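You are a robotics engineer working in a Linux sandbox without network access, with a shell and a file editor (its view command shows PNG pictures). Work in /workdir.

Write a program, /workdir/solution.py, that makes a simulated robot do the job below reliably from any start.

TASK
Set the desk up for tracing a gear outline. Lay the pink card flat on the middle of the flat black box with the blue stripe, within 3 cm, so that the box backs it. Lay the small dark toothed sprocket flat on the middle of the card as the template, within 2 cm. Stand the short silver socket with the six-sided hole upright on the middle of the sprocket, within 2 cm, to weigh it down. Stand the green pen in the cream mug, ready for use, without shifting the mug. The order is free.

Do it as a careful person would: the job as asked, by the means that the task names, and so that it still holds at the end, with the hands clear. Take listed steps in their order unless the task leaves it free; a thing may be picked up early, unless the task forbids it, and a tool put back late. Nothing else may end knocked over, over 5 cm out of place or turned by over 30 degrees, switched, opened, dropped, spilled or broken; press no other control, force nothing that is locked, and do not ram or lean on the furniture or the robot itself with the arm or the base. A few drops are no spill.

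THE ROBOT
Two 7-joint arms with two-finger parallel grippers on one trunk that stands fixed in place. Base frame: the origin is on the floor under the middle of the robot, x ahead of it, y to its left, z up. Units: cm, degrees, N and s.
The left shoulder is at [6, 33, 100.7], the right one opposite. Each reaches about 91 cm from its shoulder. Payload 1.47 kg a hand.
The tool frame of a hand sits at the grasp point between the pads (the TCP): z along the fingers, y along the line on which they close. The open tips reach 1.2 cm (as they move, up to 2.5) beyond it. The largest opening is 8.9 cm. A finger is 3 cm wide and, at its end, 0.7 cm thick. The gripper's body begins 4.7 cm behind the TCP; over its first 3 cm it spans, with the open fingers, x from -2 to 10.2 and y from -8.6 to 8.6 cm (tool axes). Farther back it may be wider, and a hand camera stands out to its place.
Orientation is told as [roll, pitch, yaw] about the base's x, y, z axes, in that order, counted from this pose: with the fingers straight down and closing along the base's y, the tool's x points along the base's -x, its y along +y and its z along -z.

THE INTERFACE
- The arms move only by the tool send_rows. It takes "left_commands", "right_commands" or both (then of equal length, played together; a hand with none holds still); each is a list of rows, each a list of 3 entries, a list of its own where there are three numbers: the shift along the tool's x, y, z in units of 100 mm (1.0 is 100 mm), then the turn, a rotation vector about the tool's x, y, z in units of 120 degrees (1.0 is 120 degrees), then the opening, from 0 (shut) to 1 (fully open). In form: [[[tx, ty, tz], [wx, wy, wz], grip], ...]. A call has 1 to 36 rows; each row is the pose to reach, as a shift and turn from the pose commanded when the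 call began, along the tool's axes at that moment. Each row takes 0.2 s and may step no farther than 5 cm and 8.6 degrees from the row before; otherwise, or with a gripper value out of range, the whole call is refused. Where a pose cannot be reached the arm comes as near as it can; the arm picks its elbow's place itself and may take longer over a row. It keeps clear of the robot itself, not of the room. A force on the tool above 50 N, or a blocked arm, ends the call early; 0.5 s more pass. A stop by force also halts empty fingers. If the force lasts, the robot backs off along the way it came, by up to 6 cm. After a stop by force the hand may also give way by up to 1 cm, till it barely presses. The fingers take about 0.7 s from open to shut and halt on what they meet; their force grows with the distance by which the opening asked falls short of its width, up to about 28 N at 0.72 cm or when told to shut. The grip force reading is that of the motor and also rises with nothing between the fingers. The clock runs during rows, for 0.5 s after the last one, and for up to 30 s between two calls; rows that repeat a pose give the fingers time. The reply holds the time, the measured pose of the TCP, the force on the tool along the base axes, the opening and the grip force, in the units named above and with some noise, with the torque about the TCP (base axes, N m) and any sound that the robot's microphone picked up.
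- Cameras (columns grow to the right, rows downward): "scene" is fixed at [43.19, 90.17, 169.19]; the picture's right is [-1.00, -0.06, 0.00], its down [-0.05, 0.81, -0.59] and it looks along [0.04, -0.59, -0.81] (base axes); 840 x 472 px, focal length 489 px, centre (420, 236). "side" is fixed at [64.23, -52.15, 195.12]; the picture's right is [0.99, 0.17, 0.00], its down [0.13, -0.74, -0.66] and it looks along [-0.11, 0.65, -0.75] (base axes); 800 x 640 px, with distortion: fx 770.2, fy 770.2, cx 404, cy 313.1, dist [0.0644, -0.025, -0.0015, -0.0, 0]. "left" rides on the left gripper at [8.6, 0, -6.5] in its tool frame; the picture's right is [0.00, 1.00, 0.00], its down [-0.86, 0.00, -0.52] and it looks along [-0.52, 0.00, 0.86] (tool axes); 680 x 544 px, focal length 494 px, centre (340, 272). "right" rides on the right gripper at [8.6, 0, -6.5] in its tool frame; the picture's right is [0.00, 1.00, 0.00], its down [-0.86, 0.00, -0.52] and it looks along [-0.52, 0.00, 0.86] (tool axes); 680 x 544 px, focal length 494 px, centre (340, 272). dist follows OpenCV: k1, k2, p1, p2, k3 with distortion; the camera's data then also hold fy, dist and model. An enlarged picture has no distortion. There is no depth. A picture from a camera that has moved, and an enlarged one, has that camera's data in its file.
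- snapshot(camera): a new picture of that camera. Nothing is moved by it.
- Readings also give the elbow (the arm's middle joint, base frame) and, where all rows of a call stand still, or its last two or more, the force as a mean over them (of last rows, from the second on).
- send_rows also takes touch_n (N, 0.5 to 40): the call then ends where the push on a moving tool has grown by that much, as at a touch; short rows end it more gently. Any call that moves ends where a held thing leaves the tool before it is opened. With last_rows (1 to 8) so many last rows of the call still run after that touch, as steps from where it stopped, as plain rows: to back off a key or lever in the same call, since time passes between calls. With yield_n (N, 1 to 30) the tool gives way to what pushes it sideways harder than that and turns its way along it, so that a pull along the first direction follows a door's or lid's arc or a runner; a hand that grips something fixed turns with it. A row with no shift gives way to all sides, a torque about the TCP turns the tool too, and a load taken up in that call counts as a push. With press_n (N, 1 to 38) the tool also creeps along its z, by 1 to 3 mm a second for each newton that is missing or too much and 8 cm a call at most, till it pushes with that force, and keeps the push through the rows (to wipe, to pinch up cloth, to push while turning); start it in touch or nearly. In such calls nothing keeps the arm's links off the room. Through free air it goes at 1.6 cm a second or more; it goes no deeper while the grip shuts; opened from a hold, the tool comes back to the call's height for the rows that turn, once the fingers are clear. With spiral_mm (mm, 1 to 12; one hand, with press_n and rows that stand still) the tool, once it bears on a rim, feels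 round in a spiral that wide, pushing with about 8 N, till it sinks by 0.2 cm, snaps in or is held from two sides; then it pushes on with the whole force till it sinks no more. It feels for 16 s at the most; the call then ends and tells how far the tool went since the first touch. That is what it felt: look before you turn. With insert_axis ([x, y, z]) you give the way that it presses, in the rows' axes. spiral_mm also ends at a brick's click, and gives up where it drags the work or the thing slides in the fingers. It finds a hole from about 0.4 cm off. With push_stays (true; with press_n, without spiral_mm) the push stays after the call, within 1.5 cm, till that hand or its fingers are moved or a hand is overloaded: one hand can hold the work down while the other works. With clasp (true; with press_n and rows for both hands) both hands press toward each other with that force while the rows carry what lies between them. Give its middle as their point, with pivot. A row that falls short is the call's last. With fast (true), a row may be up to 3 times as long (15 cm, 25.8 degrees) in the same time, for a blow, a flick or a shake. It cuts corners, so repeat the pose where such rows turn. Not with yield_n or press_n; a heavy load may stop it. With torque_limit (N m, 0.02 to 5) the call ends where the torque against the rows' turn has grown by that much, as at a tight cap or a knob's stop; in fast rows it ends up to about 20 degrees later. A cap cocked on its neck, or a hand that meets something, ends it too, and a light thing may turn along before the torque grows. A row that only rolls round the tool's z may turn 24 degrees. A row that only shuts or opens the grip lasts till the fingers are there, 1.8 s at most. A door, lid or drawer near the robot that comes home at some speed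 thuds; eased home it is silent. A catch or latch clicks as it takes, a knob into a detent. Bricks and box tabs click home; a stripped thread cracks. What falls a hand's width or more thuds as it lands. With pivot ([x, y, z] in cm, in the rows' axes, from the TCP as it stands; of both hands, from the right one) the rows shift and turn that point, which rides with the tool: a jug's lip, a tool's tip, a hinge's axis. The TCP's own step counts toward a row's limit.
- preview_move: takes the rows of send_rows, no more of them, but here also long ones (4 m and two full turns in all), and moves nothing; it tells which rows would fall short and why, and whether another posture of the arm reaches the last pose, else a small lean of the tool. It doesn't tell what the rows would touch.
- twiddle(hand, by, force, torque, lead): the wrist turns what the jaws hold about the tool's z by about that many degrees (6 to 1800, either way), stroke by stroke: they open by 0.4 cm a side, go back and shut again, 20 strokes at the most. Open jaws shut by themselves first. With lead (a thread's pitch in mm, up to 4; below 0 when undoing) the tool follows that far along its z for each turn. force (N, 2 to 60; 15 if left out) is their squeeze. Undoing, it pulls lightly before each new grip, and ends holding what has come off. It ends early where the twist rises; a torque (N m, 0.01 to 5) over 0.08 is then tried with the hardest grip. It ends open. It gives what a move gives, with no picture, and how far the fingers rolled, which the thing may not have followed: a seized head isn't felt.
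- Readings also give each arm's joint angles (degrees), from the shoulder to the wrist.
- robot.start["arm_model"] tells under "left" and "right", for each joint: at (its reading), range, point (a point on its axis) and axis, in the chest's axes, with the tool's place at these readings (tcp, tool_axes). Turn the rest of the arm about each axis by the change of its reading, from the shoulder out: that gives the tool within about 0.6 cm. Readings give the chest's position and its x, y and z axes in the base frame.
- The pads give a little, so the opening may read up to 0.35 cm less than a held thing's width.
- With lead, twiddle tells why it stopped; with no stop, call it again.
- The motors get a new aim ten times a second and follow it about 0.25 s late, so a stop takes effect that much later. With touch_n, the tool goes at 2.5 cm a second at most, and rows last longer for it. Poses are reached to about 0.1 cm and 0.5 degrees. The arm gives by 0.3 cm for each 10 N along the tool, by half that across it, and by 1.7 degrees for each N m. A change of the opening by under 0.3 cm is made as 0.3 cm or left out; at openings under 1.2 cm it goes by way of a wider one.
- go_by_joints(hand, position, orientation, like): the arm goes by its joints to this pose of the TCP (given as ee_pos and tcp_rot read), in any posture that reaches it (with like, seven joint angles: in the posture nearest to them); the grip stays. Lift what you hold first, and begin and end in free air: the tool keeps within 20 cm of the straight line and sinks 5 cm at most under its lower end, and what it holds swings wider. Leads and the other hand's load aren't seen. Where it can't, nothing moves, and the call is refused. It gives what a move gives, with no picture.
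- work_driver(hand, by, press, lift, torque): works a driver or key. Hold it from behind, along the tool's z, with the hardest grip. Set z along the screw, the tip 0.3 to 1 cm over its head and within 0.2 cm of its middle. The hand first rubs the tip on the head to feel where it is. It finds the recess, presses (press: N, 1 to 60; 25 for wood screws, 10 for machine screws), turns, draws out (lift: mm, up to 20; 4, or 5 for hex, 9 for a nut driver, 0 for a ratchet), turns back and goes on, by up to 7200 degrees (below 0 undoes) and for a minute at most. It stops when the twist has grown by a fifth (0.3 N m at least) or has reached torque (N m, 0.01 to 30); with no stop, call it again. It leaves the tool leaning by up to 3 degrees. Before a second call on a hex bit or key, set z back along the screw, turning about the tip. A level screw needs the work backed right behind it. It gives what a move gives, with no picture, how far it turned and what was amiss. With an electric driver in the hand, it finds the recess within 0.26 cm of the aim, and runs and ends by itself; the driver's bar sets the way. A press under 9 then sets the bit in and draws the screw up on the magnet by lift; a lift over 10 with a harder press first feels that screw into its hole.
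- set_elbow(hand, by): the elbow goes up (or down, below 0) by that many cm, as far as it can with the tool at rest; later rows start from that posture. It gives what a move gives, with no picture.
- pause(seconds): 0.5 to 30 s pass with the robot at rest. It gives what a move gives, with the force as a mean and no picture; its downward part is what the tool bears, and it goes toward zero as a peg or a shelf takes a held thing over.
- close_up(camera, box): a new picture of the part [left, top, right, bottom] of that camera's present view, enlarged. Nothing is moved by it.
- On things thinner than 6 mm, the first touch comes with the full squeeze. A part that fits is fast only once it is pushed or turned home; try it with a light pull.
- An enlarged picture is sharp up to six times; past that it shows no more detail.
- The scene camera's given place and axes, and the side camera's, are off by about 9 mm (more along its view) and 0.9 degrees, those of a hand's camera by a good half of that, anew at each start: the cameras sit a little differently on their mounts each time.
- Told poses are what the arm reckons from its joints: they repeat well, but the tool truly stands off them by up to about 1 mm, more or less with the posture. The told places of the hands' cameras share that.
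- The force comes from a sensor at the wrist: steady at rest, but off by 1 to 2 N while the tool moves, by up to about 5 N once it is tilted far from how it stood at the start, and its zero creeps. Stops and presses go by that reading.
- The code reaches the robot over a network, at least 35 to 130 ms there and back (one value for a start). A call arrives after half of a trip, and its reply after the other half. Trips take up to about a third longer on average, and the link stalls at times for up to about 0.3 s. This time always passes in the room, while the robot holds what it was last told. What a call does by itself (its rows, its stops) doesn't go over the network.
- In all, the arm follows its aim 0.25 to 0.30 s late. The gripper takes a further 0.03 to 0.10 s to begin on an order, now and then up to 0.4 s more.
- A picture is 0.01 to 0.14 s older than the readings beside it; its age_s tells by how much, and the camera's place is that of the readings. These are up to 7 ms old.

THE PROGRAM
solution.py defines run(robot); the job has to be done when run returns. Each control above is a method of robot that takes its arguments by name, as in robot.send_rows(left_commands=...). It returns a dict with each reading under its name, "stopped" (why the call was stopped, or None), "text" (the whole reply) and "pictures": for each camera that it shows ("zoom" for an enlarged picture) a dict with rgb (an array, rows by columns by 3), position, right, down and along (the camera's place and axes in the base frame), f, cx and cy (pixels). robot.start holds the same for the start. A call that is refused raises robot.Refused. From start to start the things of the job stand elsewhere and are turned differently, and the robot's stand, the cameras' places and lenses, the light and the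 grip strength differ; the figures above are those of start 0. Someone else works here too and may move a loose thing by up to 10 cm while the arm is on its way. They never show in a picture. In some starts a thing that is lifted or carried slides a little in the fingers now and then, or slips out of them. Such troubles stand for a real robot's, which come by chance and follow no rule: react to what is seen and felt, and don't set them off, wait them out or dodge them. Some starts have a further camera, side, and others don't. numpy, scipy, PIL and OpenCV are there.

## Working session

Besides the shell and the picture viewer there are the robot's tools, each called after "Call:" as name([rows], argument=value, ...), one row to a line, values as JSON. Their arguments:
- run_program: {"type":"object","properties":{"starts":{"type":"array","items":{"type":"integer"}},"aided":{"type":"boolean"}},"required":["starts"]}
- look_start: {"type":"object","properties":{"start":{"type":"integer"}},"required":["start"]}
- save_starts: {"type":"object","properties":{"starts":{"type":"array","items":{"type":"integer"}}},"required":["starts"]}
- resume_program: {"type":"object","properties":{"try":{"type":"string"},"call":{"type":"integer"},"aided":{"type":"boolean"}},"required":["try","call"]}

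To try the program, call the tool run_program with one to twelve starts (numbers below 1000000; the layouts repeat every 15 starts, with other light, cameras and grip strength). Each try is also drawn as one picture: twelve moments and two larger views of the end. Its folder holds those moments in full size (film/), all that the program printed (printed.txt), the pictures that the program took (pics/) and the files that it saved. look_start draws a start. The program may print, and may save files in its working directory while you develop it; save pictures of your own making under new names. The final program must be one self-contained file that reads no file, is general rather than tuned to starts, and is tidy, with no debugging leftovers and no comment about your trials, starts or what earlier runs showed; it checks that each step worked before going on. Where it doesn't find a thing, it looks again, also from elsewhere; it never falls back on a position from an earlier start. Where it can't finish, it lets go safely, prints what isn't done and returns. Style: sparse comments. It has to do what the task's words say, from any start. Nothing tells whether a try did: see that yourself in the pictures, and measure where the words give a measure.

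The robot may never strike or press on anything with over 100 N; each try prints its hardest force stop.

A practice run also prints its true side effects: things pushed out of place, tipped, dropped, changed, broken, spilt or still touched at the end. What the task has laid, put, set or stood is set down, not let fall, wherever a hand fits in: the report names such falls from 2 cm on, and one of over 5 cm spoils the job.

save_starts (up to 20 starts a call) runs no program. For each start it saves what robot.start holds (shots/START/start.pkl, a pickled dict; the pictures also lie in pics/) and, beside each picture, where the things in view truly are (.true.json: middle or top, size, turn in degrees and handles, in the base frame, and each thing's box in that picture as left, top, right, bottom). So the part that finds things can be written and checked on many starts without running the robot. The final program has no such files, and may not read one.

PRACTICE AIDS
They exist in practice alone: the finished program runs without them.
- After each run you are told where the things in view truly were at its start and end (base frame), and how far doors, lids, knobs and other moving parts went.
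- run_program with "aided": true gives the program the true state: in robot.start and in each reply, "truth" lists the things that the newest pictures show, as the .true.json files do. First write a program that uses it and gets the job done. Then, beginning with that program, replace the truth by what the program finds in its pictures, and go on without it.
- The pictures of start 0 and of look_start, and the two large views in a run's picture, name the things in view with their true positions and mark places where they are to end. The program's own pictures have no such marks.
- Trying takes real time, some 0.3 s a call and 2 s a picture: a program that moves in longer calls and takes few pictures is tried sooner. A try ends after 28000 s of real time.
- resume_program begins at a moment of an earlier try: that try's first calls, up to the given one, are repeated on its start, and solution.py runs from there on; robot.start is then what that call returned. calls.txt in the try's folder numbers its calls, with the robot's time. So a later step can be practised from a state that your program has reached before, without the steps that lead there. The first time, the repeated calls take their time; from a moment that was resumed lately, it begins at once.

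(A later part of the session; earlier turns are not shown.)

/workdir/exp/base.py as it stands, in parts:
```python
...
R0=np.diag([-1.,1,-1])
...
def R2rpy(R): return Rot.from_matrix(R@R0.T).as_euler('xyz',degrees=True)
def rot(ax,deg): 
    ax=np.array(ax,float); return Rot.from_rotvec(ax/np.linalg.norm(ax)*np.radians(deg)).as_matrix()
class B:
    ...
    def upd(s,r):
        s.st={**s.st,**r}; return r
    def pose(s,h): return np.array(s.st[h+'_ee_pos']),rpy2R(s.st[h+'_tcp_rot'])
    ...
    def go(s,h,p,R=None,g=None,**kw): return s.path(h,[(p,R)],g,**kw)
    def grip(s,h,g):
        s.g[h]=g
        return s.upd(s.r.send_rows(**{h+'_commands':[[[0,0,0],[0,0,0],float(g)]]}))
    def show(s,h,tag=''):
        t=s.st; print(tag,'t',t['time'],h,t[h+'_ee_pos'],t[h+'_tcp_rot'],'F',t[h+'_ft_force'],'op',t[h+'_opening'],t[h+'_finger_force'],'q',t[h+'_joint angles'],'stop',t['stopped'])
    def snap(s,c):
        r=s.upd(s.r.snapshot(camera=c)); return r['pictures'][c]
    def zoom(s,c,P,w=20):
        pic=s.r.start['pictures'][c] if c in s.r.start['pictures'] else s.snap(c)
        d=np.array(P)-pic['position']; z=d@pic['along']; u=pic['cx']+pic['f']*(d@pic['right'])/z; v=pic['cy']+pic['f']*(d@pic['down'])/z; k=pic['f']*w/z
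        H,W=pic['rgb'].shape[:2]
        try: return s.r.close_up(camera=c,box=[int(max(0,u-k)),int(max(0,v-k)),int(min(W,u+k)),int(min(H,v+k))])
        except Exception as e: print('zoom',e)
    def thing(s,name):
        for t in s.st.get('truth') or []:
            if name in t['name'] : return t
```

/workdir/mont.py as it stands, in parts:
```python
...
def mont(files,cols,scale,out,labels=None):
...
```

View /workdir/v/a.png

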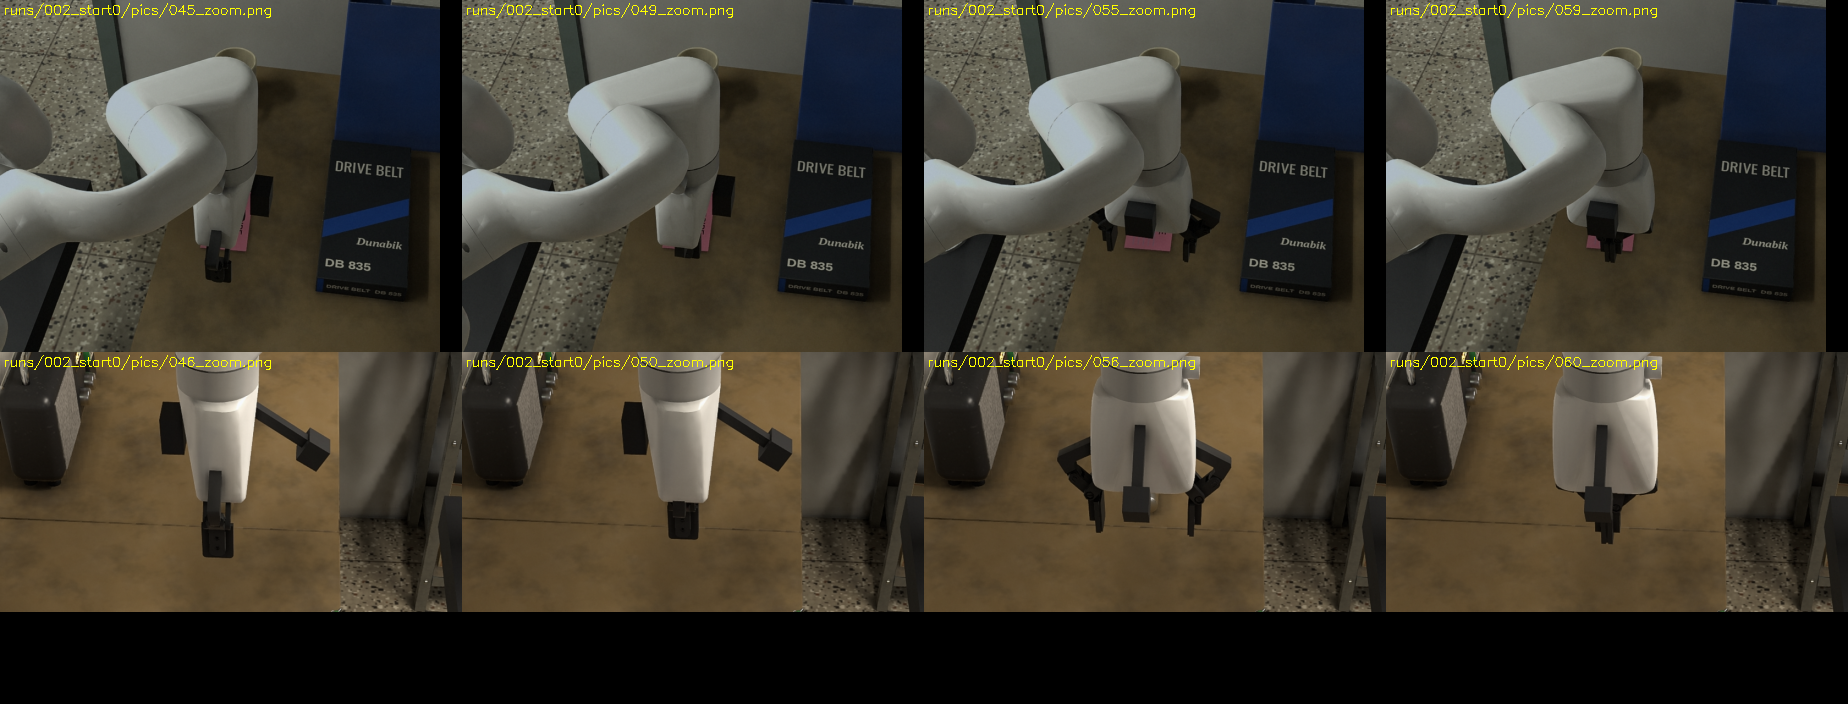

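```bash
cd /workdir; cat > exp/e2.py <<'E'
def look(h,b,cam,target,up=(0,0,1)):
    a=np.array(target,float)-cam; a/=np.linalg.norm(a)
    r=np.cross(a,up); r/=np.linalg.norm(r); d=np.cross(a,r)
    C=np.array([[0,1,0],[-.8561,0,-.5168],[-.5168,0,.8561]]).T
    R=np.array([r,d,a]).T@C.T
    return cam-R@np.array([8.6,0,-6.5]),R
def run(robot):
    b=B(robot)
    h='right'
    b.go(h,[48,-5,100],R0)
    p,R=look('left',b,np.array([48,35,110.]),[48,-5,110],up=(0,0,-1))
    print(p,R2rpy(R))
    try:
        b.upd(robot.go_by_joints(hand='left',position=p.tolist(),orientation=R2rpy(R).tolist())); b.show('left')
    except Exception as e: print(e)
    for R in (R0,rot([0,0,1],-90)@R0):
        b.go(h,[48,-5,100],R)
        for g in (1,0.3,0):
            b.grip(h,g); b.show(h)
            b.snap('left')
    r=robot.close_up(camera='right',box=[240,240,440,400])
E
cat exp/base.py exp/e2.py > solution.py
```

```text
(no output)
```

Call:
run_program(starts=[0])

```text
start 0: the program ran to its end; ended at 16 s after 17 calls; force stops 0; side effects: none; picture: runs/003_start0/film.png
truly, at the start (base frame, cm): index card middle [44.9, 35.1, 82.1], turned -86.0 degrees; drive belt box middle [67.9, 38.4, 84.0], turned 1.0 degrees; thirteen-tooth sprocket middle [66.8, 3.9, 82.3], turned -155.0 degrees; socket middle [83.3, 29.1, 83.8], turned 174.0 degrees; pen middle [39.1, -1.5, 82.5], turned 55.0 degrees; mug middle [41.1, 62.9, 86.7], turned -86.0 degrees
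truly, at the end (base frame, cm): index card middle [44.9, 35.1, 82.1], turned -86.0 degrees; drive belt box middle [67.9, 38.4, 84.0], turned 1.0 degrees; thirteen-tooth sprocket middle [66.8, 3.9, 82.3], turned -155.0 degrees; socket middle [83.3, 29.1, 83.8], turned 174.0 degrees; pen middle [39.1, -1.5, 82.5], turned 55.0 degrees; mug middle [41.1, 62.9, 86.7], turned -86.0 degrees; torch middle [53.0, -36.4, 84.2], turned -90.0 degrees
[ 48.    24.99 114.  ] [  0.   -58.88 -90.  ]
 t 4.8 left [48.02, 24.97, 114.04] [0.1, -58.6, -90.0] F [-0.6, 0.6, -0.5] op 8.87 0.0 q [-5.3, -7.0, -12.0, 111.5, 53.8, 96.2, 68.6] stop None
 t 6.4 right [48.05, -4.97, 100.01] [0.1, -0.1, -0.1] F [-0.2, 0.0, 0.0] op 8.87 0.1 q [40.9, 5.6, -7.5, 104.9, 0.8, 69.4, -146.8] stop None
 t 7.6 right [48.05, -4.97, 100.01] [0.1, -0.1, -0.1] F [-0.1, 0.0, 0.1] op 2.68 0.1 q [40.9, 5.6, -7.5, 104.9, 0.8, 69.4, -146.8] stop None
 t 8.7 right [48.05, -4.97, 100.01] [0.1, -0.1, -0.1] F [-0.2, 0.1, 0.1] op 0.0 22.6 q [40.9, 5.6, -7.5, 104.9, 0.8, 69.4, -146.8] stop None
 t 13.7 right [48.0, -4.98, 100.03] [-0.1, -0.2, -89.8] F [-0.2, 0.0, -0.1] op 8.87 0.0 q [42.4, 5.8, -9.1, 104.5, 0.9, 70.0, -57.1] stop None
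 t 14.9 right [48.0, -4.98, 100.03] [-0.1, -0.2, -89.8] F [-0.3, 0.0, 0.0] op 2.68 0.2 q [42.4, 5.8, -9.1, 104.5, 0.9, 70.0, -57.1] stop None
 t 16.1 right [48.0, -4.98, 100.03] [-0.1, -0.2, -89.8] F [-0.4, 0.1, 0.0] op 0.0 23.0 q [42.4, 5.8, -9.1, 104.5, 0.9, 70.0, -57.1] stop None
```

```bash
cd /workdir; ls runs/003_start0/pics; cat > util.py <<'E'
import json,cv2,numpy as np
def load(f):
    j=json.load(open(f.replace('.png','.json')))
    p={k:(np.array(v) if isinstance(v,list) else v) for k,v in j.items()}
    p['rgb']=cv2.imread(f)[:,:,::-1].copy(); return p
def proj(p,P):
    d=np.asarray(P,float)-p['position']; z=d@p['along']; x=d@p['right']/z; y=d@p['down']/z
    if p.get('dist') is not None:
        k1,k2,p1,p2,k3=p['dist']; r=x*x+y*y; s=1+k1*r+k2*r*r+k3*r**3
        x,y=x*s+2*p1*x*y+p2*(r+2*x*x),y*s+p1*(r+2*y*y)+2*p2*x*y
    return np.stack([p['cx']+p['f']*x,p['cy']+p['f']*y],-1)
def rect(p,O,U,V,ur,vr,s,grid=5,gain=1):
    u=np.arange(ur[0],ur[1],1/s); v=np.arange(vr[0],vr[1],1/s)
    P=np.array(O)+u[None,:,None]*np.array(U)+v[:,None,None]*np.array(V)
    m=proj(p,P).astype(np.float32)
    im=cv2.remap(p['rgb'][:,:,::-1],m[...,0],m[...,1],cv2.INTER_LINEAR)
    im=(255*(im/255.)**(1/gain)).astype(np.uint8)
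    if grid:
        for a in range(int(np.ceil(ur[0]/grid))*grid,int(ur[1]),grid):
            x=int((a-ur[0])*s); im[::3,x]=(0,255,0); cv2.putText(im,str(a),(x+2,im.shape[0]-4),0,0.4,(0,255,255),1)
        for a in range(int(np.ceil(vr[0]/grid))*grid,int(vr[1]),grid):
            y=int((a-vr[0])*s); im[y,::3]=(0,255,0); cv2.putText(im,str(a),(2,y-2),0,0.4,(0,255,255),1)
    return im
E
python3 - <<'E'
from util import *; from mont import mont; import glob
fs=sorted(glob.glob('runs/003_start0/pics/0*_left.png'))[1:]
ims=[rect(load(f),[48,-5,100],[1,0,0],[0,0,-1],(-12,12),(-30,5),19,2,1.6) for f in [fs[0],fs[3],fs[4],fs[5]]]
mont(ims,4,1,'v/a.png')
E
```

```text
000_left.json
000_left.png
000_right.json
000_right.png
000_scene.json
000_scene.png
000_side.json
000_side.png
006_left.json
006_left.png
008_left.json
008_left.png
010_left.json
010_left.png
014_left.json
014_left.png
016_left.json
016_left.png
018_left.json
018_left.png
019_zoom.json
019_zoom.png
```

View /workdir/v/a.png

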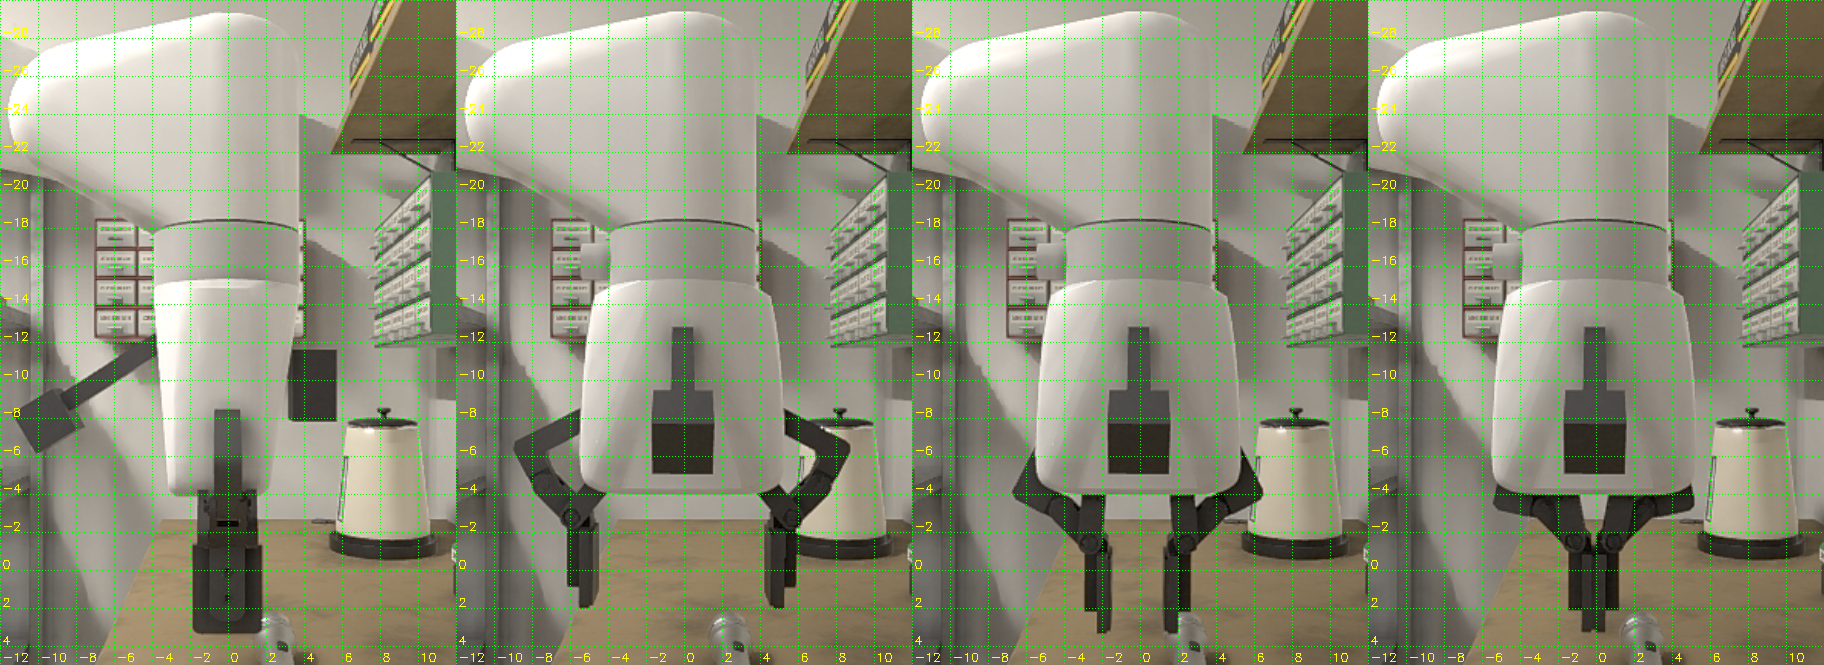

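```bash
cd /workdir; python3 - <<'E'
from util import *; from mont import mont; import glob
ims=[rect(load(f'shots/{s}/pics/000_{c}.png'),[0,0,74],[1,0,0],[0,-1,0],(-25,45),(-55,55),6,10,1.4) for s,c in [(1,'scene'),(7,'scene'),(6,'scene'),(9,'scene')]]
mont(ims,4,1,'v/a.png')
ims=[rect(load(f'shots/{s}/pics/000_{c}.png'),[0,0,82],[1,0,0],[0,-1,0],(15,110),(-85,85),4,10,1.4) for s,c in [(1,'scene'),(14,'scene'),(6,'scene'),(8,'scene'),(9,'scene')]]
mont(ims,5,1,'v/b.png')
E
```

```text
(no output)
```

View /workdir/v/a.png

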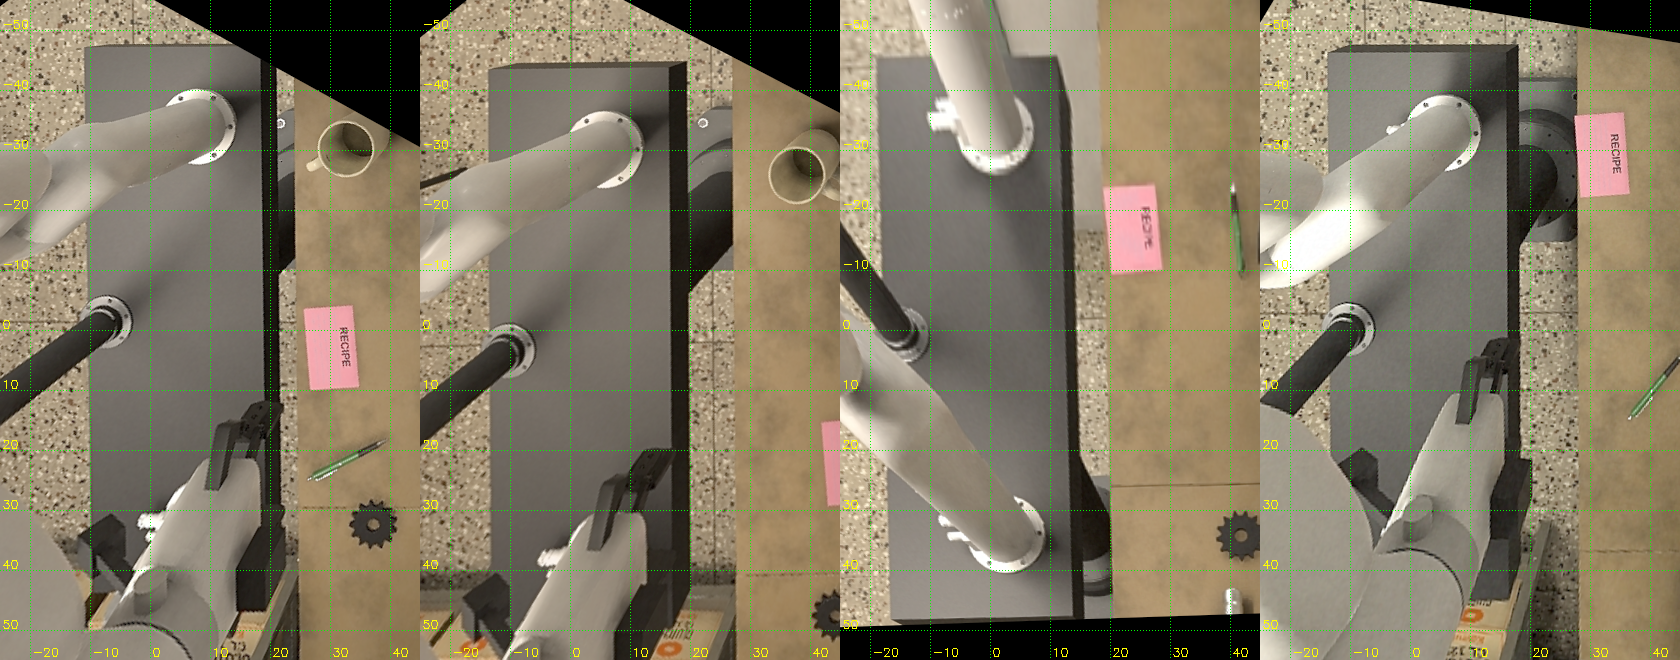

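View /workdir/v/b.png

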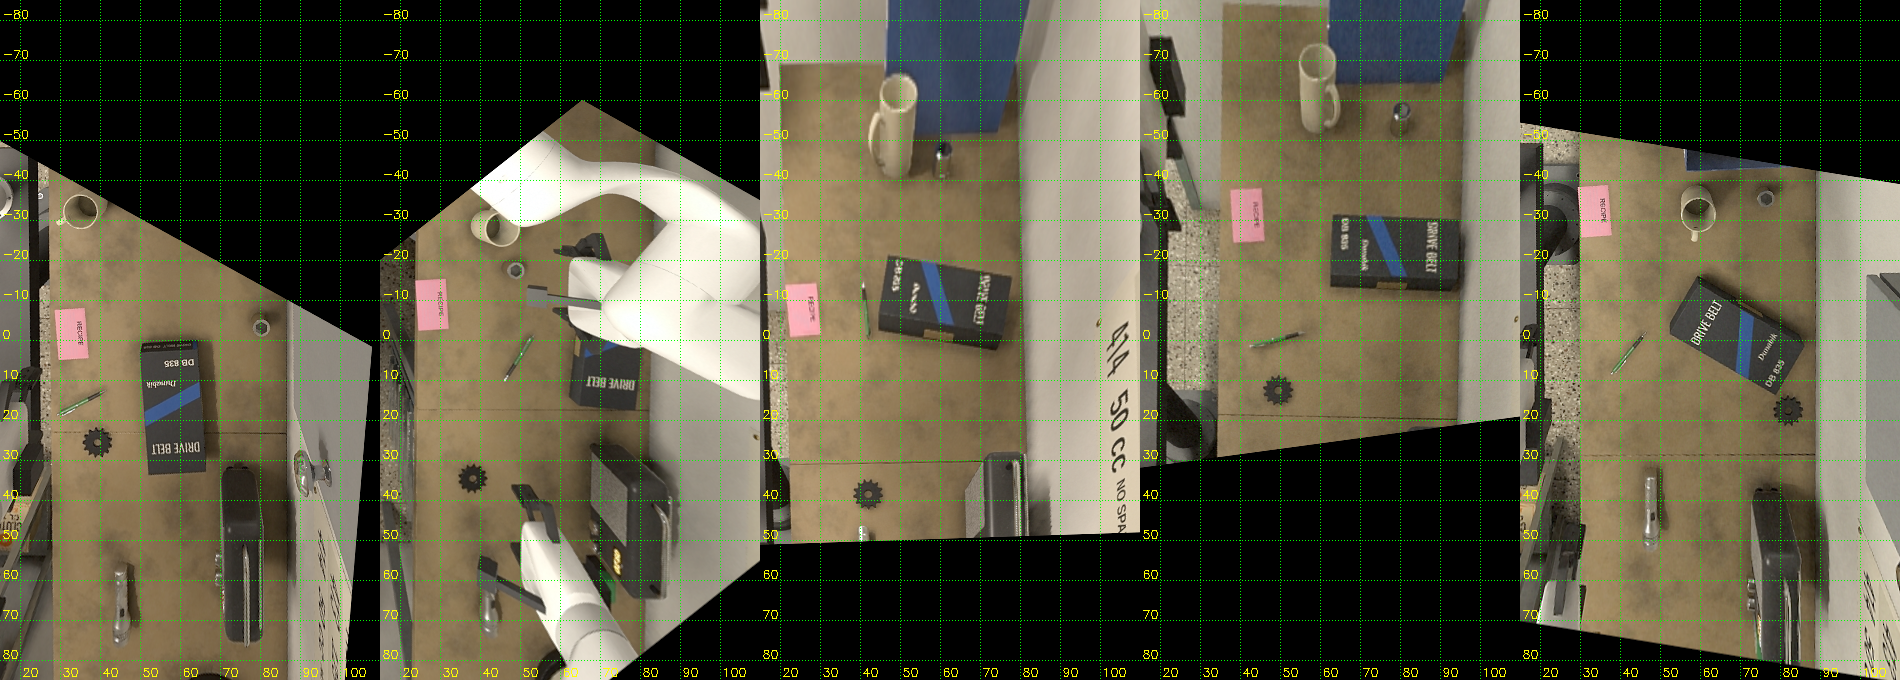

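```bash
cd /workdir; cat > exp/kin.py <<'E'
def rodr(a,t):
    x,y,z=a; c,s=np.cos(t),np.sin(t); C=1-c
    return np.array([[c+x*x*C,x*y*C-z*s,x*z*C+y*s],[y*x*C+z*s,c+y*y*C,y*z*C-x*s],[z*x*C-y*s,z*y*C+x*s,c+z*z*C]])
def logR(R):
    v=np.array([R[2,1]-R[1,2],R[0,2]-R[2,0],R[1,0]-R[0,1]])/2; s=np.linalg.norm(v); c=(np.trace(R)-1)/2
    if s<1e-6: return v if c>0 else Rot.from_matrix(R).as_rotvec()
    return v/s*np.arctan2(s,c)
class Kin:
    def __init__(s,start,h):
        m=start['arm_model'][h]; o=np.array(start['chest position'])
        s.at=np.array(m['at']); s.lo,s.hi=np.array(m['range']).T; s.pt=np.array(m['point'])+o
        s.ax=np.array(m['axis']); s.ax/=np.linalg.norm(s.ax,axis=1)[:,None]; s.tcp=np.array(m['tcp'])+o; s.R=Rot.from_matrix(np.array(m['tool_axes']).T).as_matrix()
    def fk(s,q):
        R=np.eye(3); t=np.zeros(3); P=np.empty((7,3)); A=np.empty((7,3))
        for i,d in enumerate(np.radians(q-s.at)):
            P[i]=R@s.pt[i]+t; A[i]=R@s.ax[i]
            R=R@rodr(s.ax[i],d); t=P[i]-R@s.pt[i]
        return R@s.tcp+t,R@s.R,P,A
    def ik(s,q,p,Rt,it=60):
        q=np.array(q,float)
        for _ in range(it):
            t,R,P,A=s.fk(q); e=np.r_[p-t,20*logR(Rt@R.T)]; n=np.linalg.norm(e)
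            if n<.03: break
            J=np.vstack([np.cross(A,t-P).T,20*A.T])
            d=np.degrees(J.T@np.linalg.solve(J@J.T+np.eye(6)*(0.5+n),e)); d*=min(1,20/abs(d).max())
            q=np.clip(q+d,s.lo+2,s.hi-2)
        return q,n
def toolR(head,tilt,roll):
    a,t=np.radians([head,tilt]); z=np.array([np.cos(a)*np.cos(t),np.sin(a)*np.cos(t),-np.sin(t)]); y=np.array([-np.sin(a),np.cos(a),0.])
    return np.array([np.cross(y,z),y,z]).T@rodr([0,0,1],np.radians(roll))
E
cat > t1.py <<'E'
exec(open('exp/base.py').read()); exec(open('exp/kin.py').read())
st=pickle.load(open('shots/0/start.pkl','rb'))
K={h:Kin(st,h) for h in('left','right')}
print(toolR(0,90,0))
print(K['right'].fk(np.array([35.4, 15.8, -6.1, 118.4, 2.3, 45.8, -152.4]))[0], K['left'].fk(np.array([-5.3, -7.0, -12.0, 111.5, 53.8, 96.2, 68.6]))[0])
rng=np.random.default_rng(0)
def seg(a,b,n): return a+(b-a)*np.linspace(0,1,n)[:,None]
def clear(k,q):
    t,R,P,A=k.fk(q)
    bend=P[4]+A[4]*34.25*np.sign((P[3]-P[4])@A[4])
    pts=np.vstack([seg(P[3],bend,3),seg(bend,P[4],10),seg(t-R[:,2]*25,t-R[:,2]*8,6),[t+R@[9.5,0,-8]]]); r=np.r_[[6]*3,[5]*10,[4.5]*6,2]
    c=[]
    for y in(33,-33):
        d=pts-np.c_[np.full(len(pts),6),np.full(len(pts),y),np.clip(pts[:,2],74,101)]; c.append((np.linalg.norm(d,axis=1)-r-7).min())
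    c.append((np.hypot(pts[:,0]+10,pts[:,1])-r-2.5).min())
    return min(c),P
for xe in(24,35):
  for yc in(-20,-10,0,10,20,30):
    out=[]
    for head in(-60,-40,-20,0,20,40,60):
        best=None
        for tr in range(14):
            q0=np.array([-60,0,0,120,0,70,0])+rng.normal(size=7)*[40,30,40,10,100,20,60]
            for roll in(90,-90):
                k=K['left']; q,e=k.ik(np.clip(q0,k.lo,k.hi),np.array([xe-2.5,yc,82.1]),toolR(head,0,roll))
                if e<.05:
                    c,P=clear(k,q); m=np.minimum(q-k.lo,k.hi-q).min(); sc=min(c,m/3)
                    if P[3][2]>110 and(best is None or sc>best[0]): best=(sc,q,roll,c,m)
        if best and best[0]>3: out.append(f'\n   h{head} r{best[2]} c{best[3]:.0f} m{best[4]:.0f} {np.round(best[1]).astype(int)}')
    print(xe,yc,*out)
E
time python3 t1.py
```

```text
[[-1.  0.  0.]
 [ 0.  1.  0.]
 [-0.  0. -1.]]
[50.03 -8.02 84.55] [ 48.02  24.96 114.05]
24 -20 
   h-40 r90 c6 m29 [  47   49   44  135 -146  105 -119]
24 -10 
   h-60 r90 c10 m15 [  75   27    6  160 -160   97  -90] 
   h-40 r90 c7 m24 [-147  -50 -129  154 -151  118 -117] 
   h20 r90 c5 m36 [-112  -61 -139   99  -85  129 -109]
24 0 
   h-40 r90 c6 m19 [ -15  -45  131  162 -104   61  -69] 
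   h-20 r90 c5 m25 [-144  -61 -121  156 -123  140 -104] 
   h20 r-90 c4 m49 [ 59  55  46 120 -77 129  86] 
   h40 r90 c6 m35 [-118  -58 -140  103  -64  131  -95]
24 10 
   h-20 r90 c5 m15 [-130  -49 -128  166  -99  130  -78] 
   h0 r-90 c5 m24 [-10 -44 131 157 -48  60  76] 
   h40 r90 c7 m44 [ 43  60  54 123 -62 134 -78] 
   h60 r-90 c10 m52 [ 51  54  39 112 -47 126  97]
24 20 
   h20 r-90 c6 m19 [ -3 -48 131 162 -20  62  64] 
   h40 r-90 c4 m30 [-10 -61 126 151  -3  70  46] 
   h60 r-90 c12 m48 [ 39  48  44 133 -47 118 105]
24 30 
   h60 r-90 c4 m23 [-21 -57 129 158   4  71  48]
35 -20 
   h-40 r-90 c9 m25 [  54   39   22  131 -150   87   72] 
   h-20 r90 c10 m37 [-136  -54 -138  121 -136  106 -122]
35 -10 
   h-60 r-90 c14 m28 [-21  65  55 149 147  71  42] 
   h-40 r90 c15 m30 [  78   30   -3  148 -145   87  -90] 
   h-20 r-90 c12 m41 [  40   44   41  140 -133  108   69] 
   h0 r-90 c12 m57 [  45   54   45  124 -115  119   66] 
   h20 r-90 c3 m68 [ 80  50   9 103 -79 103  65]
35 0 
   h-60 r-90 c7 m21 [-36  53  49 160 133  71  52] 
   h-40 r-90 c5 m12 [-13  52  46 165 163 105  49] 
   h-20 r90 c12 m26 [  54   31   25  155 -124  102  -94] 
   h0 r90 c10 m37 [  20   65   60  144 -129  139 -114] 
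   h20 r-90 c12 m57 [ 48  49  40 124 -90 120  77] 
   h60 r-90 c5 m60 [ 74  58   5  86 -51 118  66]
35 10 
   h-20 r90 c3 m11 [  46   30   26  170 -128  111  -85] 
   h0 r90 c11 m23 [  34   40   45  158 -107  118  -91] 
   h20 r-90 c12 m39 [ 35  46  47 142 -90 122  88] 
   h40 r-90 c16 m54 [ 38  51  44 126 -76 124  87] 
   h60 r90 c14 m46 [ 35  58  44 109 -66 132 -92]
35 20 
   h-60 r90 c5 m15 [ -46   27   13  166   87   83 -102] 
   h20 r90 c8 m23 [ 27  41  47 158 -90 119 -82] 
   h40 r-90 c15 m37 [ 23  47  49 144 -78 123  96] 
   h60 r-90 c17 m52 [ 25  49  44 129 -65 123  94]
35 30 
   h-60 r90 c10 m26 [ -9  36 -38 155  76 110 -99] 
   h-40 r90 c3 m13 [ -86   29   23  168   77   76 -102] 
   h40 r-90 c8 m22 [ 16  39  44 159 -83 115 102] 
   h60 r-90 c13 m35 [ 13  41  43 146 -71 116  98]
real	0m11.171s
user	0m11.241s
sys	0m0.080s
```

```bash
cd /workdir; cat > exp/e3.py <<'E'
def card(b,tag,cam='side'):
    b.snap(cam); t=b.thing('card'); print(tag,t and (t['centre'],t['yaw'],t['tilt'],t['foot_top_z'],t['size'])); return t
def run(robot):
    b=B(robot); h='left'
    b.go('right',[30,-40,120],R0)
    t=b.thing('card'); c=np.array(t['centre']); a=t['yaw']+90
    off=np.array([1.8,1.0,0])
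    def press(c,a): 
        p=c+rot([0,0,1],a)@off; p[2]=84.7; return p,rot([0,0,1],a)@R0
    p,R=press(c,a)
    b.go(h,p+[0,0,2],R,g=0.4)
    b.go(h,p-[0,0,1],R,step=.25,touch_n=2); b.show(h,'touch'); z=b.pose(h)[0][2]
    xe=34; head=35
    for c2,a2 in (([42,25,0],head),([xe+1.2,25,0],head)):
        p,R=press(np.array(c2),a2); p[2]=b.pose(h)[0][2]
        b.go(h,p,R,step=.6,ang=3,press_n=4); b.show(h,'slid'); card(b,'slid'); b.snap(h)
    b.go(h,b.pose(h)[0]+[0,0,4],step=1); b.go(h,b.pose(h)[0]+[0,0,10]); t=card(b,'free'); b.snap(h)
    c=np.array(t['centre']); a=t['yaw']+90
    R=toolR(a,0,-90); Z=rot([0,0,1],a)
    p=c+Z@[-3.8+2.2-2.55,2.5,0]
    pre=p-R[:,2]*4
    k=Kin(robot.start,h); q,e=k.ik([23,47,49,144,-78,123,96],pre+[0,0,12],R); print(q,e)
    b.upd(robot.go_by_joints(hand=h,position=(pre+[0,0,12]).tolist(),orientation=R2rpy(R).tolist(),like=q.tolist())); b.show(h,'pre')
    b.go(h,pre,R,g=0.25,step=2); b.show(h,'low'); b.snap(h)
    b.go(h,p,R,step=.5,touch_n=4); b.show(h,'in'); b.snap(h); card(b,'in')
    b.grip(h,0); b.show(h,'shut'); card(b,'shut'); b.snap(h)
    b.go(h,p+[0,0,18],R,step=2); b.show(h,'up'); card(b,'up'); b.snap(h)
    b.zoom('side',p+[0,0,18],12)
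E
cat exp/base.py exp/kin.py exp/e3.py > solution.py
```

```text
(no output)
```

Call:
run_program(starts=[0], aided=true)

```text
start 0: the program crashed; ended at 19 s after 14 calls; force stops 0; side effects: none; picture: runs/004_start0/film.png
truly, at the start (base frame, cm): index card middle [44.9, 35.1, 82.1], turned -86.0 degrees; drive belt box middle [67.9, 38.4, 84.0], turned 1.0 degrees; thirteen-tooth sprocket middle [66.8, 3.9, 82.3], turned -155.0 degrees; socket middle [83.3, 29.1, 83.8], turned 174.0 degrees; pen middle [39.1, -1.5, 82.5], turned 55.0 degrees; mug middle [41.1, 62.9, 86.7], turned -86.0 degrees
truly, at the end (base frame, cm): index card middle [35.5, 27.0, 82.1], turned -65.0 degrees; drive belt box middle [67.9, 38.4, 84.0], turned 1.0 degrees; thirteen-tooth sprocket middle [66.8, 3.9, 82.3], turned -155.0 degrees; socket middle [83.3, 29.1, 83.8], turned 174.0 degrees; pen middle [39.1, -1.5, 82.5], turned 55.0 degrees; mug middle [41.1, 62.9, 86.7], turned -86.0 degrees; torch middle [53.0, -36.4, 84.2], turned -90.0 degrees
truly, parts that move: desk chest top drawer slides from 0 (shut) to 416 (open) mm: 0 at the start, 0 to 0 on the way, 0 at the end; desk chest second drawer slides from 0 (shut) to 416 (open) mm: 0 at the start, 0 to 0 on the way, 0 at the end
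touch t 9.2 left [46.64, 36.19, 84.68] [-0.2, 0.1, 4.2] F [-0.3, 0.1, 0.3] op 3.51 0.0 q [-93.9, -24.8, 88.3, 137.9, 34.3, 48.5, 154.0] stop stopped in row 10 (left hand): the force on the tool changed by as much as was asked; the commanded pose now lies on the row's line, as far along as the tool got
slid t 13.2 left [42.94, 26.9, 84.69] [0.2, -0.5, 35.0] F [0.5, 1.3, 3.7] op 3.48 0.1 q [-78.3, -65.1, 79.7, 140.6, 66.1, 76.6, 176.6] stop None
slid ([41.6, 27.3, 82.1], -65.0, 0, [82.0, 82.2], [12.7, 7.6, 0.2])
slid t 16.3 left [36.12, 26.78, 84.66] [0.1, -0.1, 35.1] F [0.8, 0.3, 2.1] op 3.51 0.5 q [-64.9, -71.7, 72.6, 152.7, 66.3, 81.4, 176.5] stop None
slid ([35.5, 27.0, 82.1], -65.0, 0, [82.0, 82.2], [12.7, 7.6, 0.2])
free ([35.5, 27.0, 82.1], -65.0, 0, [82.0, 82.2], [12.7, 7.6, 0.2])
[-23.6   34.86 116.23 173.98 -66.03 127.49  84.26] 7.838652866502445e-05
Traceback (most recent call last):
  File "solution.py", line 106, in run
    b.upd(robot.go_by_joints(hand=h,position=(pre+[0,0,12]).tolist(),orientation=R2rpy(R).tolist(),like=q.tolist())); b.show(h,'pre')
          ~~~~~~~~~~~~~~~~~~^^^^^^^^^^^^^^^^^^^^^^^^^^^^^^^^^^^^^^^^^^^^^^^^^^^^^^^^^^^^^^^^^^^^^^^^^^^^^^^^^^^^^^^
Refused: it found no way there; nothing moved
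```

```bash
cd /workdir; python3 - <<'E'
import pickle
for s in range(20):
    d=pickle.load(open(f'shots/{s}/start.pkl','rb')); print(s,[round(v) for v in d['left_joint angles']],[round(v) for v in d['right_joint angles']])
E
cat > exp/e4.py <<'E'
def hop(b,k,h,q,tag=''):
    p,R,_,_=k.fk(np.array(q,float)); t=b.st['time']; q0=np.array(b.st[h+'_joint angles']); w=time.time()
    try:
        r=b.upd(b.r.go_by_joints(hand=h,position=p.tolist(),orientation=R2rpy(R).tolist(),like=list(map(float,q))))
        print(tag,'dt %.1f real %.1f'%(r['time']-t,time.time()-w),'dq',abs(q-q0).max().round(),'err',np.array(r[h+'_joint angles'])-q,'perr',np.array(r[h+'_ee_pos'])-p,p,r['stopped']); return True
    except b.r.Refused as e: print(tag,'refused',e,q,p)
def run(robot):
    b=B(robot); h='left'; k=Kin(robot.start,h); kr=Kin(robot.start,'right')
    hop(b,kr,'right',np.array([-20,-20,0,70,0,90,-100.]))
    q0=np.array(b.st[h+'_joint angles'])
    q1=np.array([0,-10,0,80,0,90,150.])
    for t in(.25,.5,.75,1): hop(b,k,h,q0+(q1-q0)*t)
    hop(b,k,h,np.array([0,-10,0,80,0,90,0.]))
    hop(b,k,h,np.array([-40,-10,0,80,0,90,0.]))
    hop(b,k,h,np.array([-40,-10,0,80,0,90,2.]))
    hop(b,k,h,np.array([-60,-10,40,80,0,90,2.]))
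    for q in ([-20,-10,0,90,0,170,0.],[-20,-10,0,90,0,120,0],[-20,-10,0,90,-90,120,0],[20,30,30,100,-80,120,90.]):
        hop(b,k,h,np.array(q,float)); b.snap(h)
    print(b.st['text'])
E
cat exp/base.py exp/kin.py exp/e4.py > solution.py
```

```text
0 [-73, -34, 34, 96, 20, 112, 144] [51, -2, 0, 74, 0, 108, -128]
1 [49, -13, -12, 91, -3, 102, -143] [69, -32, -26, 98, -14, 111, -138]
2 [68, -34, -25, 103, -15, 108, -138] [56, -13, -18, 85, -4, 108, -143]
3 [48, -19, -11, 104, -4, 95, -143] [62, -16, -22, 89, -6, 106, -141]
4 [86, -45, -39, 104, -28, 111, -136] [37, -3, 4, 83, 0, 100, -139]
5 [59, -34, -21, 104, -12, 108, -142] [34, -7, 4, 85, 0, 102, -142]
6 [96, -62, -44, 111, -42, 114, -130] [45, -9, 4, 88, 1, 102, -131]
7 [50, -16, -12, 97, -3, 98, -142] [69, -35, -27, 111, -15, 101, -136]
8 [57, -44, -19, 108, -14, 114, -143] [37, -3, 4, 82, 0, 101, -139]
9 [56, -36, -19, 108, -12, 106, -143] [38, -10, -1, 89, 0, 100, -143]
10 [-58, -28, 29, 101, 14, 104, 152] [36, -1, 6, 83, 0, 99, -138]
11 [74, -33, -31, 115, -16, 94, -133] [62, -26, -23, 113, -10, 91, -139]
12 [57, -41, -19, 106, -13, 112, -143] [12, 8, 25, 69, -4, 104, -144]
13 [-71, -26, 40, 102, 17, 98, 149] [44, -3, 7, 75, 0, 108, -129]
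14 [86, -31, -46, 103, -22, 99, -139] [69, -32, -27, 110, -14, 98, -136]
15 [-59, -19, 22, 106, 7, 92, 142] [49, -4, 5, 91, 0, 93, -126]
16 [57, -21, -18, 110, -6, 90, -140] [62, -32, -23, 114, -12, 95, -139]
17 [69, -37, -26, 111, -16, 103, -136] [40, -10, -3, 87, -1, 102, -143]
18 [51, -25, -16, 113, -7, 92, -143] [67, -33, -26, 108, -14, 103, -138]
19 [66, -50, -33, 120, -26, 105, -143] [44, -13, -6, 100, -1, 92, -142]
```

Call:
run_program(starts=[0], aided=true)

```text
start 0: the program ran to its end; ended at 26 s after 17 calls; force stops 0; side effects: none; picture: runs/005_start0/film.png
truly, at the start (base frame, cm): index card middle [44.9, 35.1, 82.1], turned -86.0 degrees; drive belt box middle [67.9, 38.4, 84.0], turned 1.0 degrees; thirteen-tooth sprocket middle [66.8, 3.9, 82.3], turned -155.0 degrees; socket middle [83.3, 29.1, 83.8], turned 174.0 degrees; pen middle [39.1, -1.5, 82.5], turned 55.0 degrees; mug middle [41.1, 62.9, 86.7], turned -86.0 degrees
truly, at the end (base frame, cm): index card middle [44.9, 35.1, 82.1], turned -86.0 degrees; drive belt box middle [67.9, 38.4, 84.0], turned 1.0 degrees; thirteen-tooth sprocket middle [66.8, 3.9, 82.3], turned -155.0 degrees; socket middle [83.3, 29.1, 83.8], turned 174.0 degrees; pen middle [39.1, -1.5, 82.5], turned 55.0 degrees; mug middle [41.1, 62.9, 86.7], turned -86.0 degrees
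truly, parts that move: key cabinet door turns from 0 (shut) to 105 (open) degrees: 0 at the start, 0 to 0 on the way, 0 at the end
 dt 2.9 real 7.7 dq 71.0 err [ 2.2  0.  -1.   0.  -1.2 -0.1  0.9] perr [ 0.09  0.09 -0.02] [ 41.57 -45.95 143.97] None
 dt 1.2 real 3.0 dq 18.0 err [ 1.05  0.3  -0.48  0.   -0.3  -0.2   0.43] perr [ 0.05 -0.02 -0.02] [ 38.34  39.17 125.65] None
 dt 1.1 real 2.9 dq 17.0 err [ 0.1   0.   -0.05 -0.1  -0.1   0.1   0.25] perr [ 0.01 -0.02  0.01] [ 41.68  38.56 127.71] None
 dt 1.1 real 3.1 dq 18.0 err [-0.15  0.1   0.08 -0.1  -0.1   0.    0.07] perr [0.07 0.05 0.06] [ 46.17  36.77 128.7 ] None
 dt 1.1 real 3.2 dq 18.0 err [-0.6  0.1  0.5 -0.2 -0.1  0.1  0.1] perr [0.03 0.05 0.  ] [ 51.19  33.   128.89] None
 dt 3.7 real 10.3 dq 150.0 err [ 3.5  0.1 -3.  -0.3 -0.5  0.3  0.4] perr [-0.02  0.02 -0.  ] [ 51.2   33.01 128.89] None
 dt 2.3 real 6.1 dq 44.0 err [-0.4 -0.1  0.6  0.2 -0.1 -0.3  0.2] perr [ 0.1  -0.07 -0.04] [ 40.62  62.06 128.89] None
 dt 1.5 real 3.3 dq 2.0 err [-0.6 -0.1  0.4  0.1  0.3 -0.1 -0.3] perr [-0.01  0.03 -0.04] [ 40.62  62.06 128.89] None
 dt 1.5 real 4.6 dq 40.0 err [ 2.8  0.4 -2.2 -0.1 -0.7  0.   0.6] perr [ 0.03 -0.02  0.02] [ 50.41  46.41 126.88] None
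 dt 2.4 real 6.9 dq 80.0 err [ 0.6 -0.1 -0.6  0.   0.3  0.   0.5] perr [-0.01 -0.03  0.01] [ 17.16  37.07 128.47] None
 dt 1.8 real 4.5 dq 50.0 err [ 1.2  0.3 -1.1 -0.3  0.1  0.3  0.2] perr [-0.01 -0.02  0.04] [ 35.29  43.67 118.27] None
 dt 2.6 real 7.1 dq 90.0 err [-4.5  0.1  3.7 -0.3  0.8 -0.5 -0.1] perr [ 0.02 -0.04 -0.  ] [ 22.57  65.82 143.06] None
 dt 2.7 real 6.6 dq 90.0 err [ 2.9 -0.8 -3.7  0.1  1.2 -1.5 -0.3] perr [ 0.04 -0.01 -0.05] [ 54.53  20.15 103.82] None
taken
```

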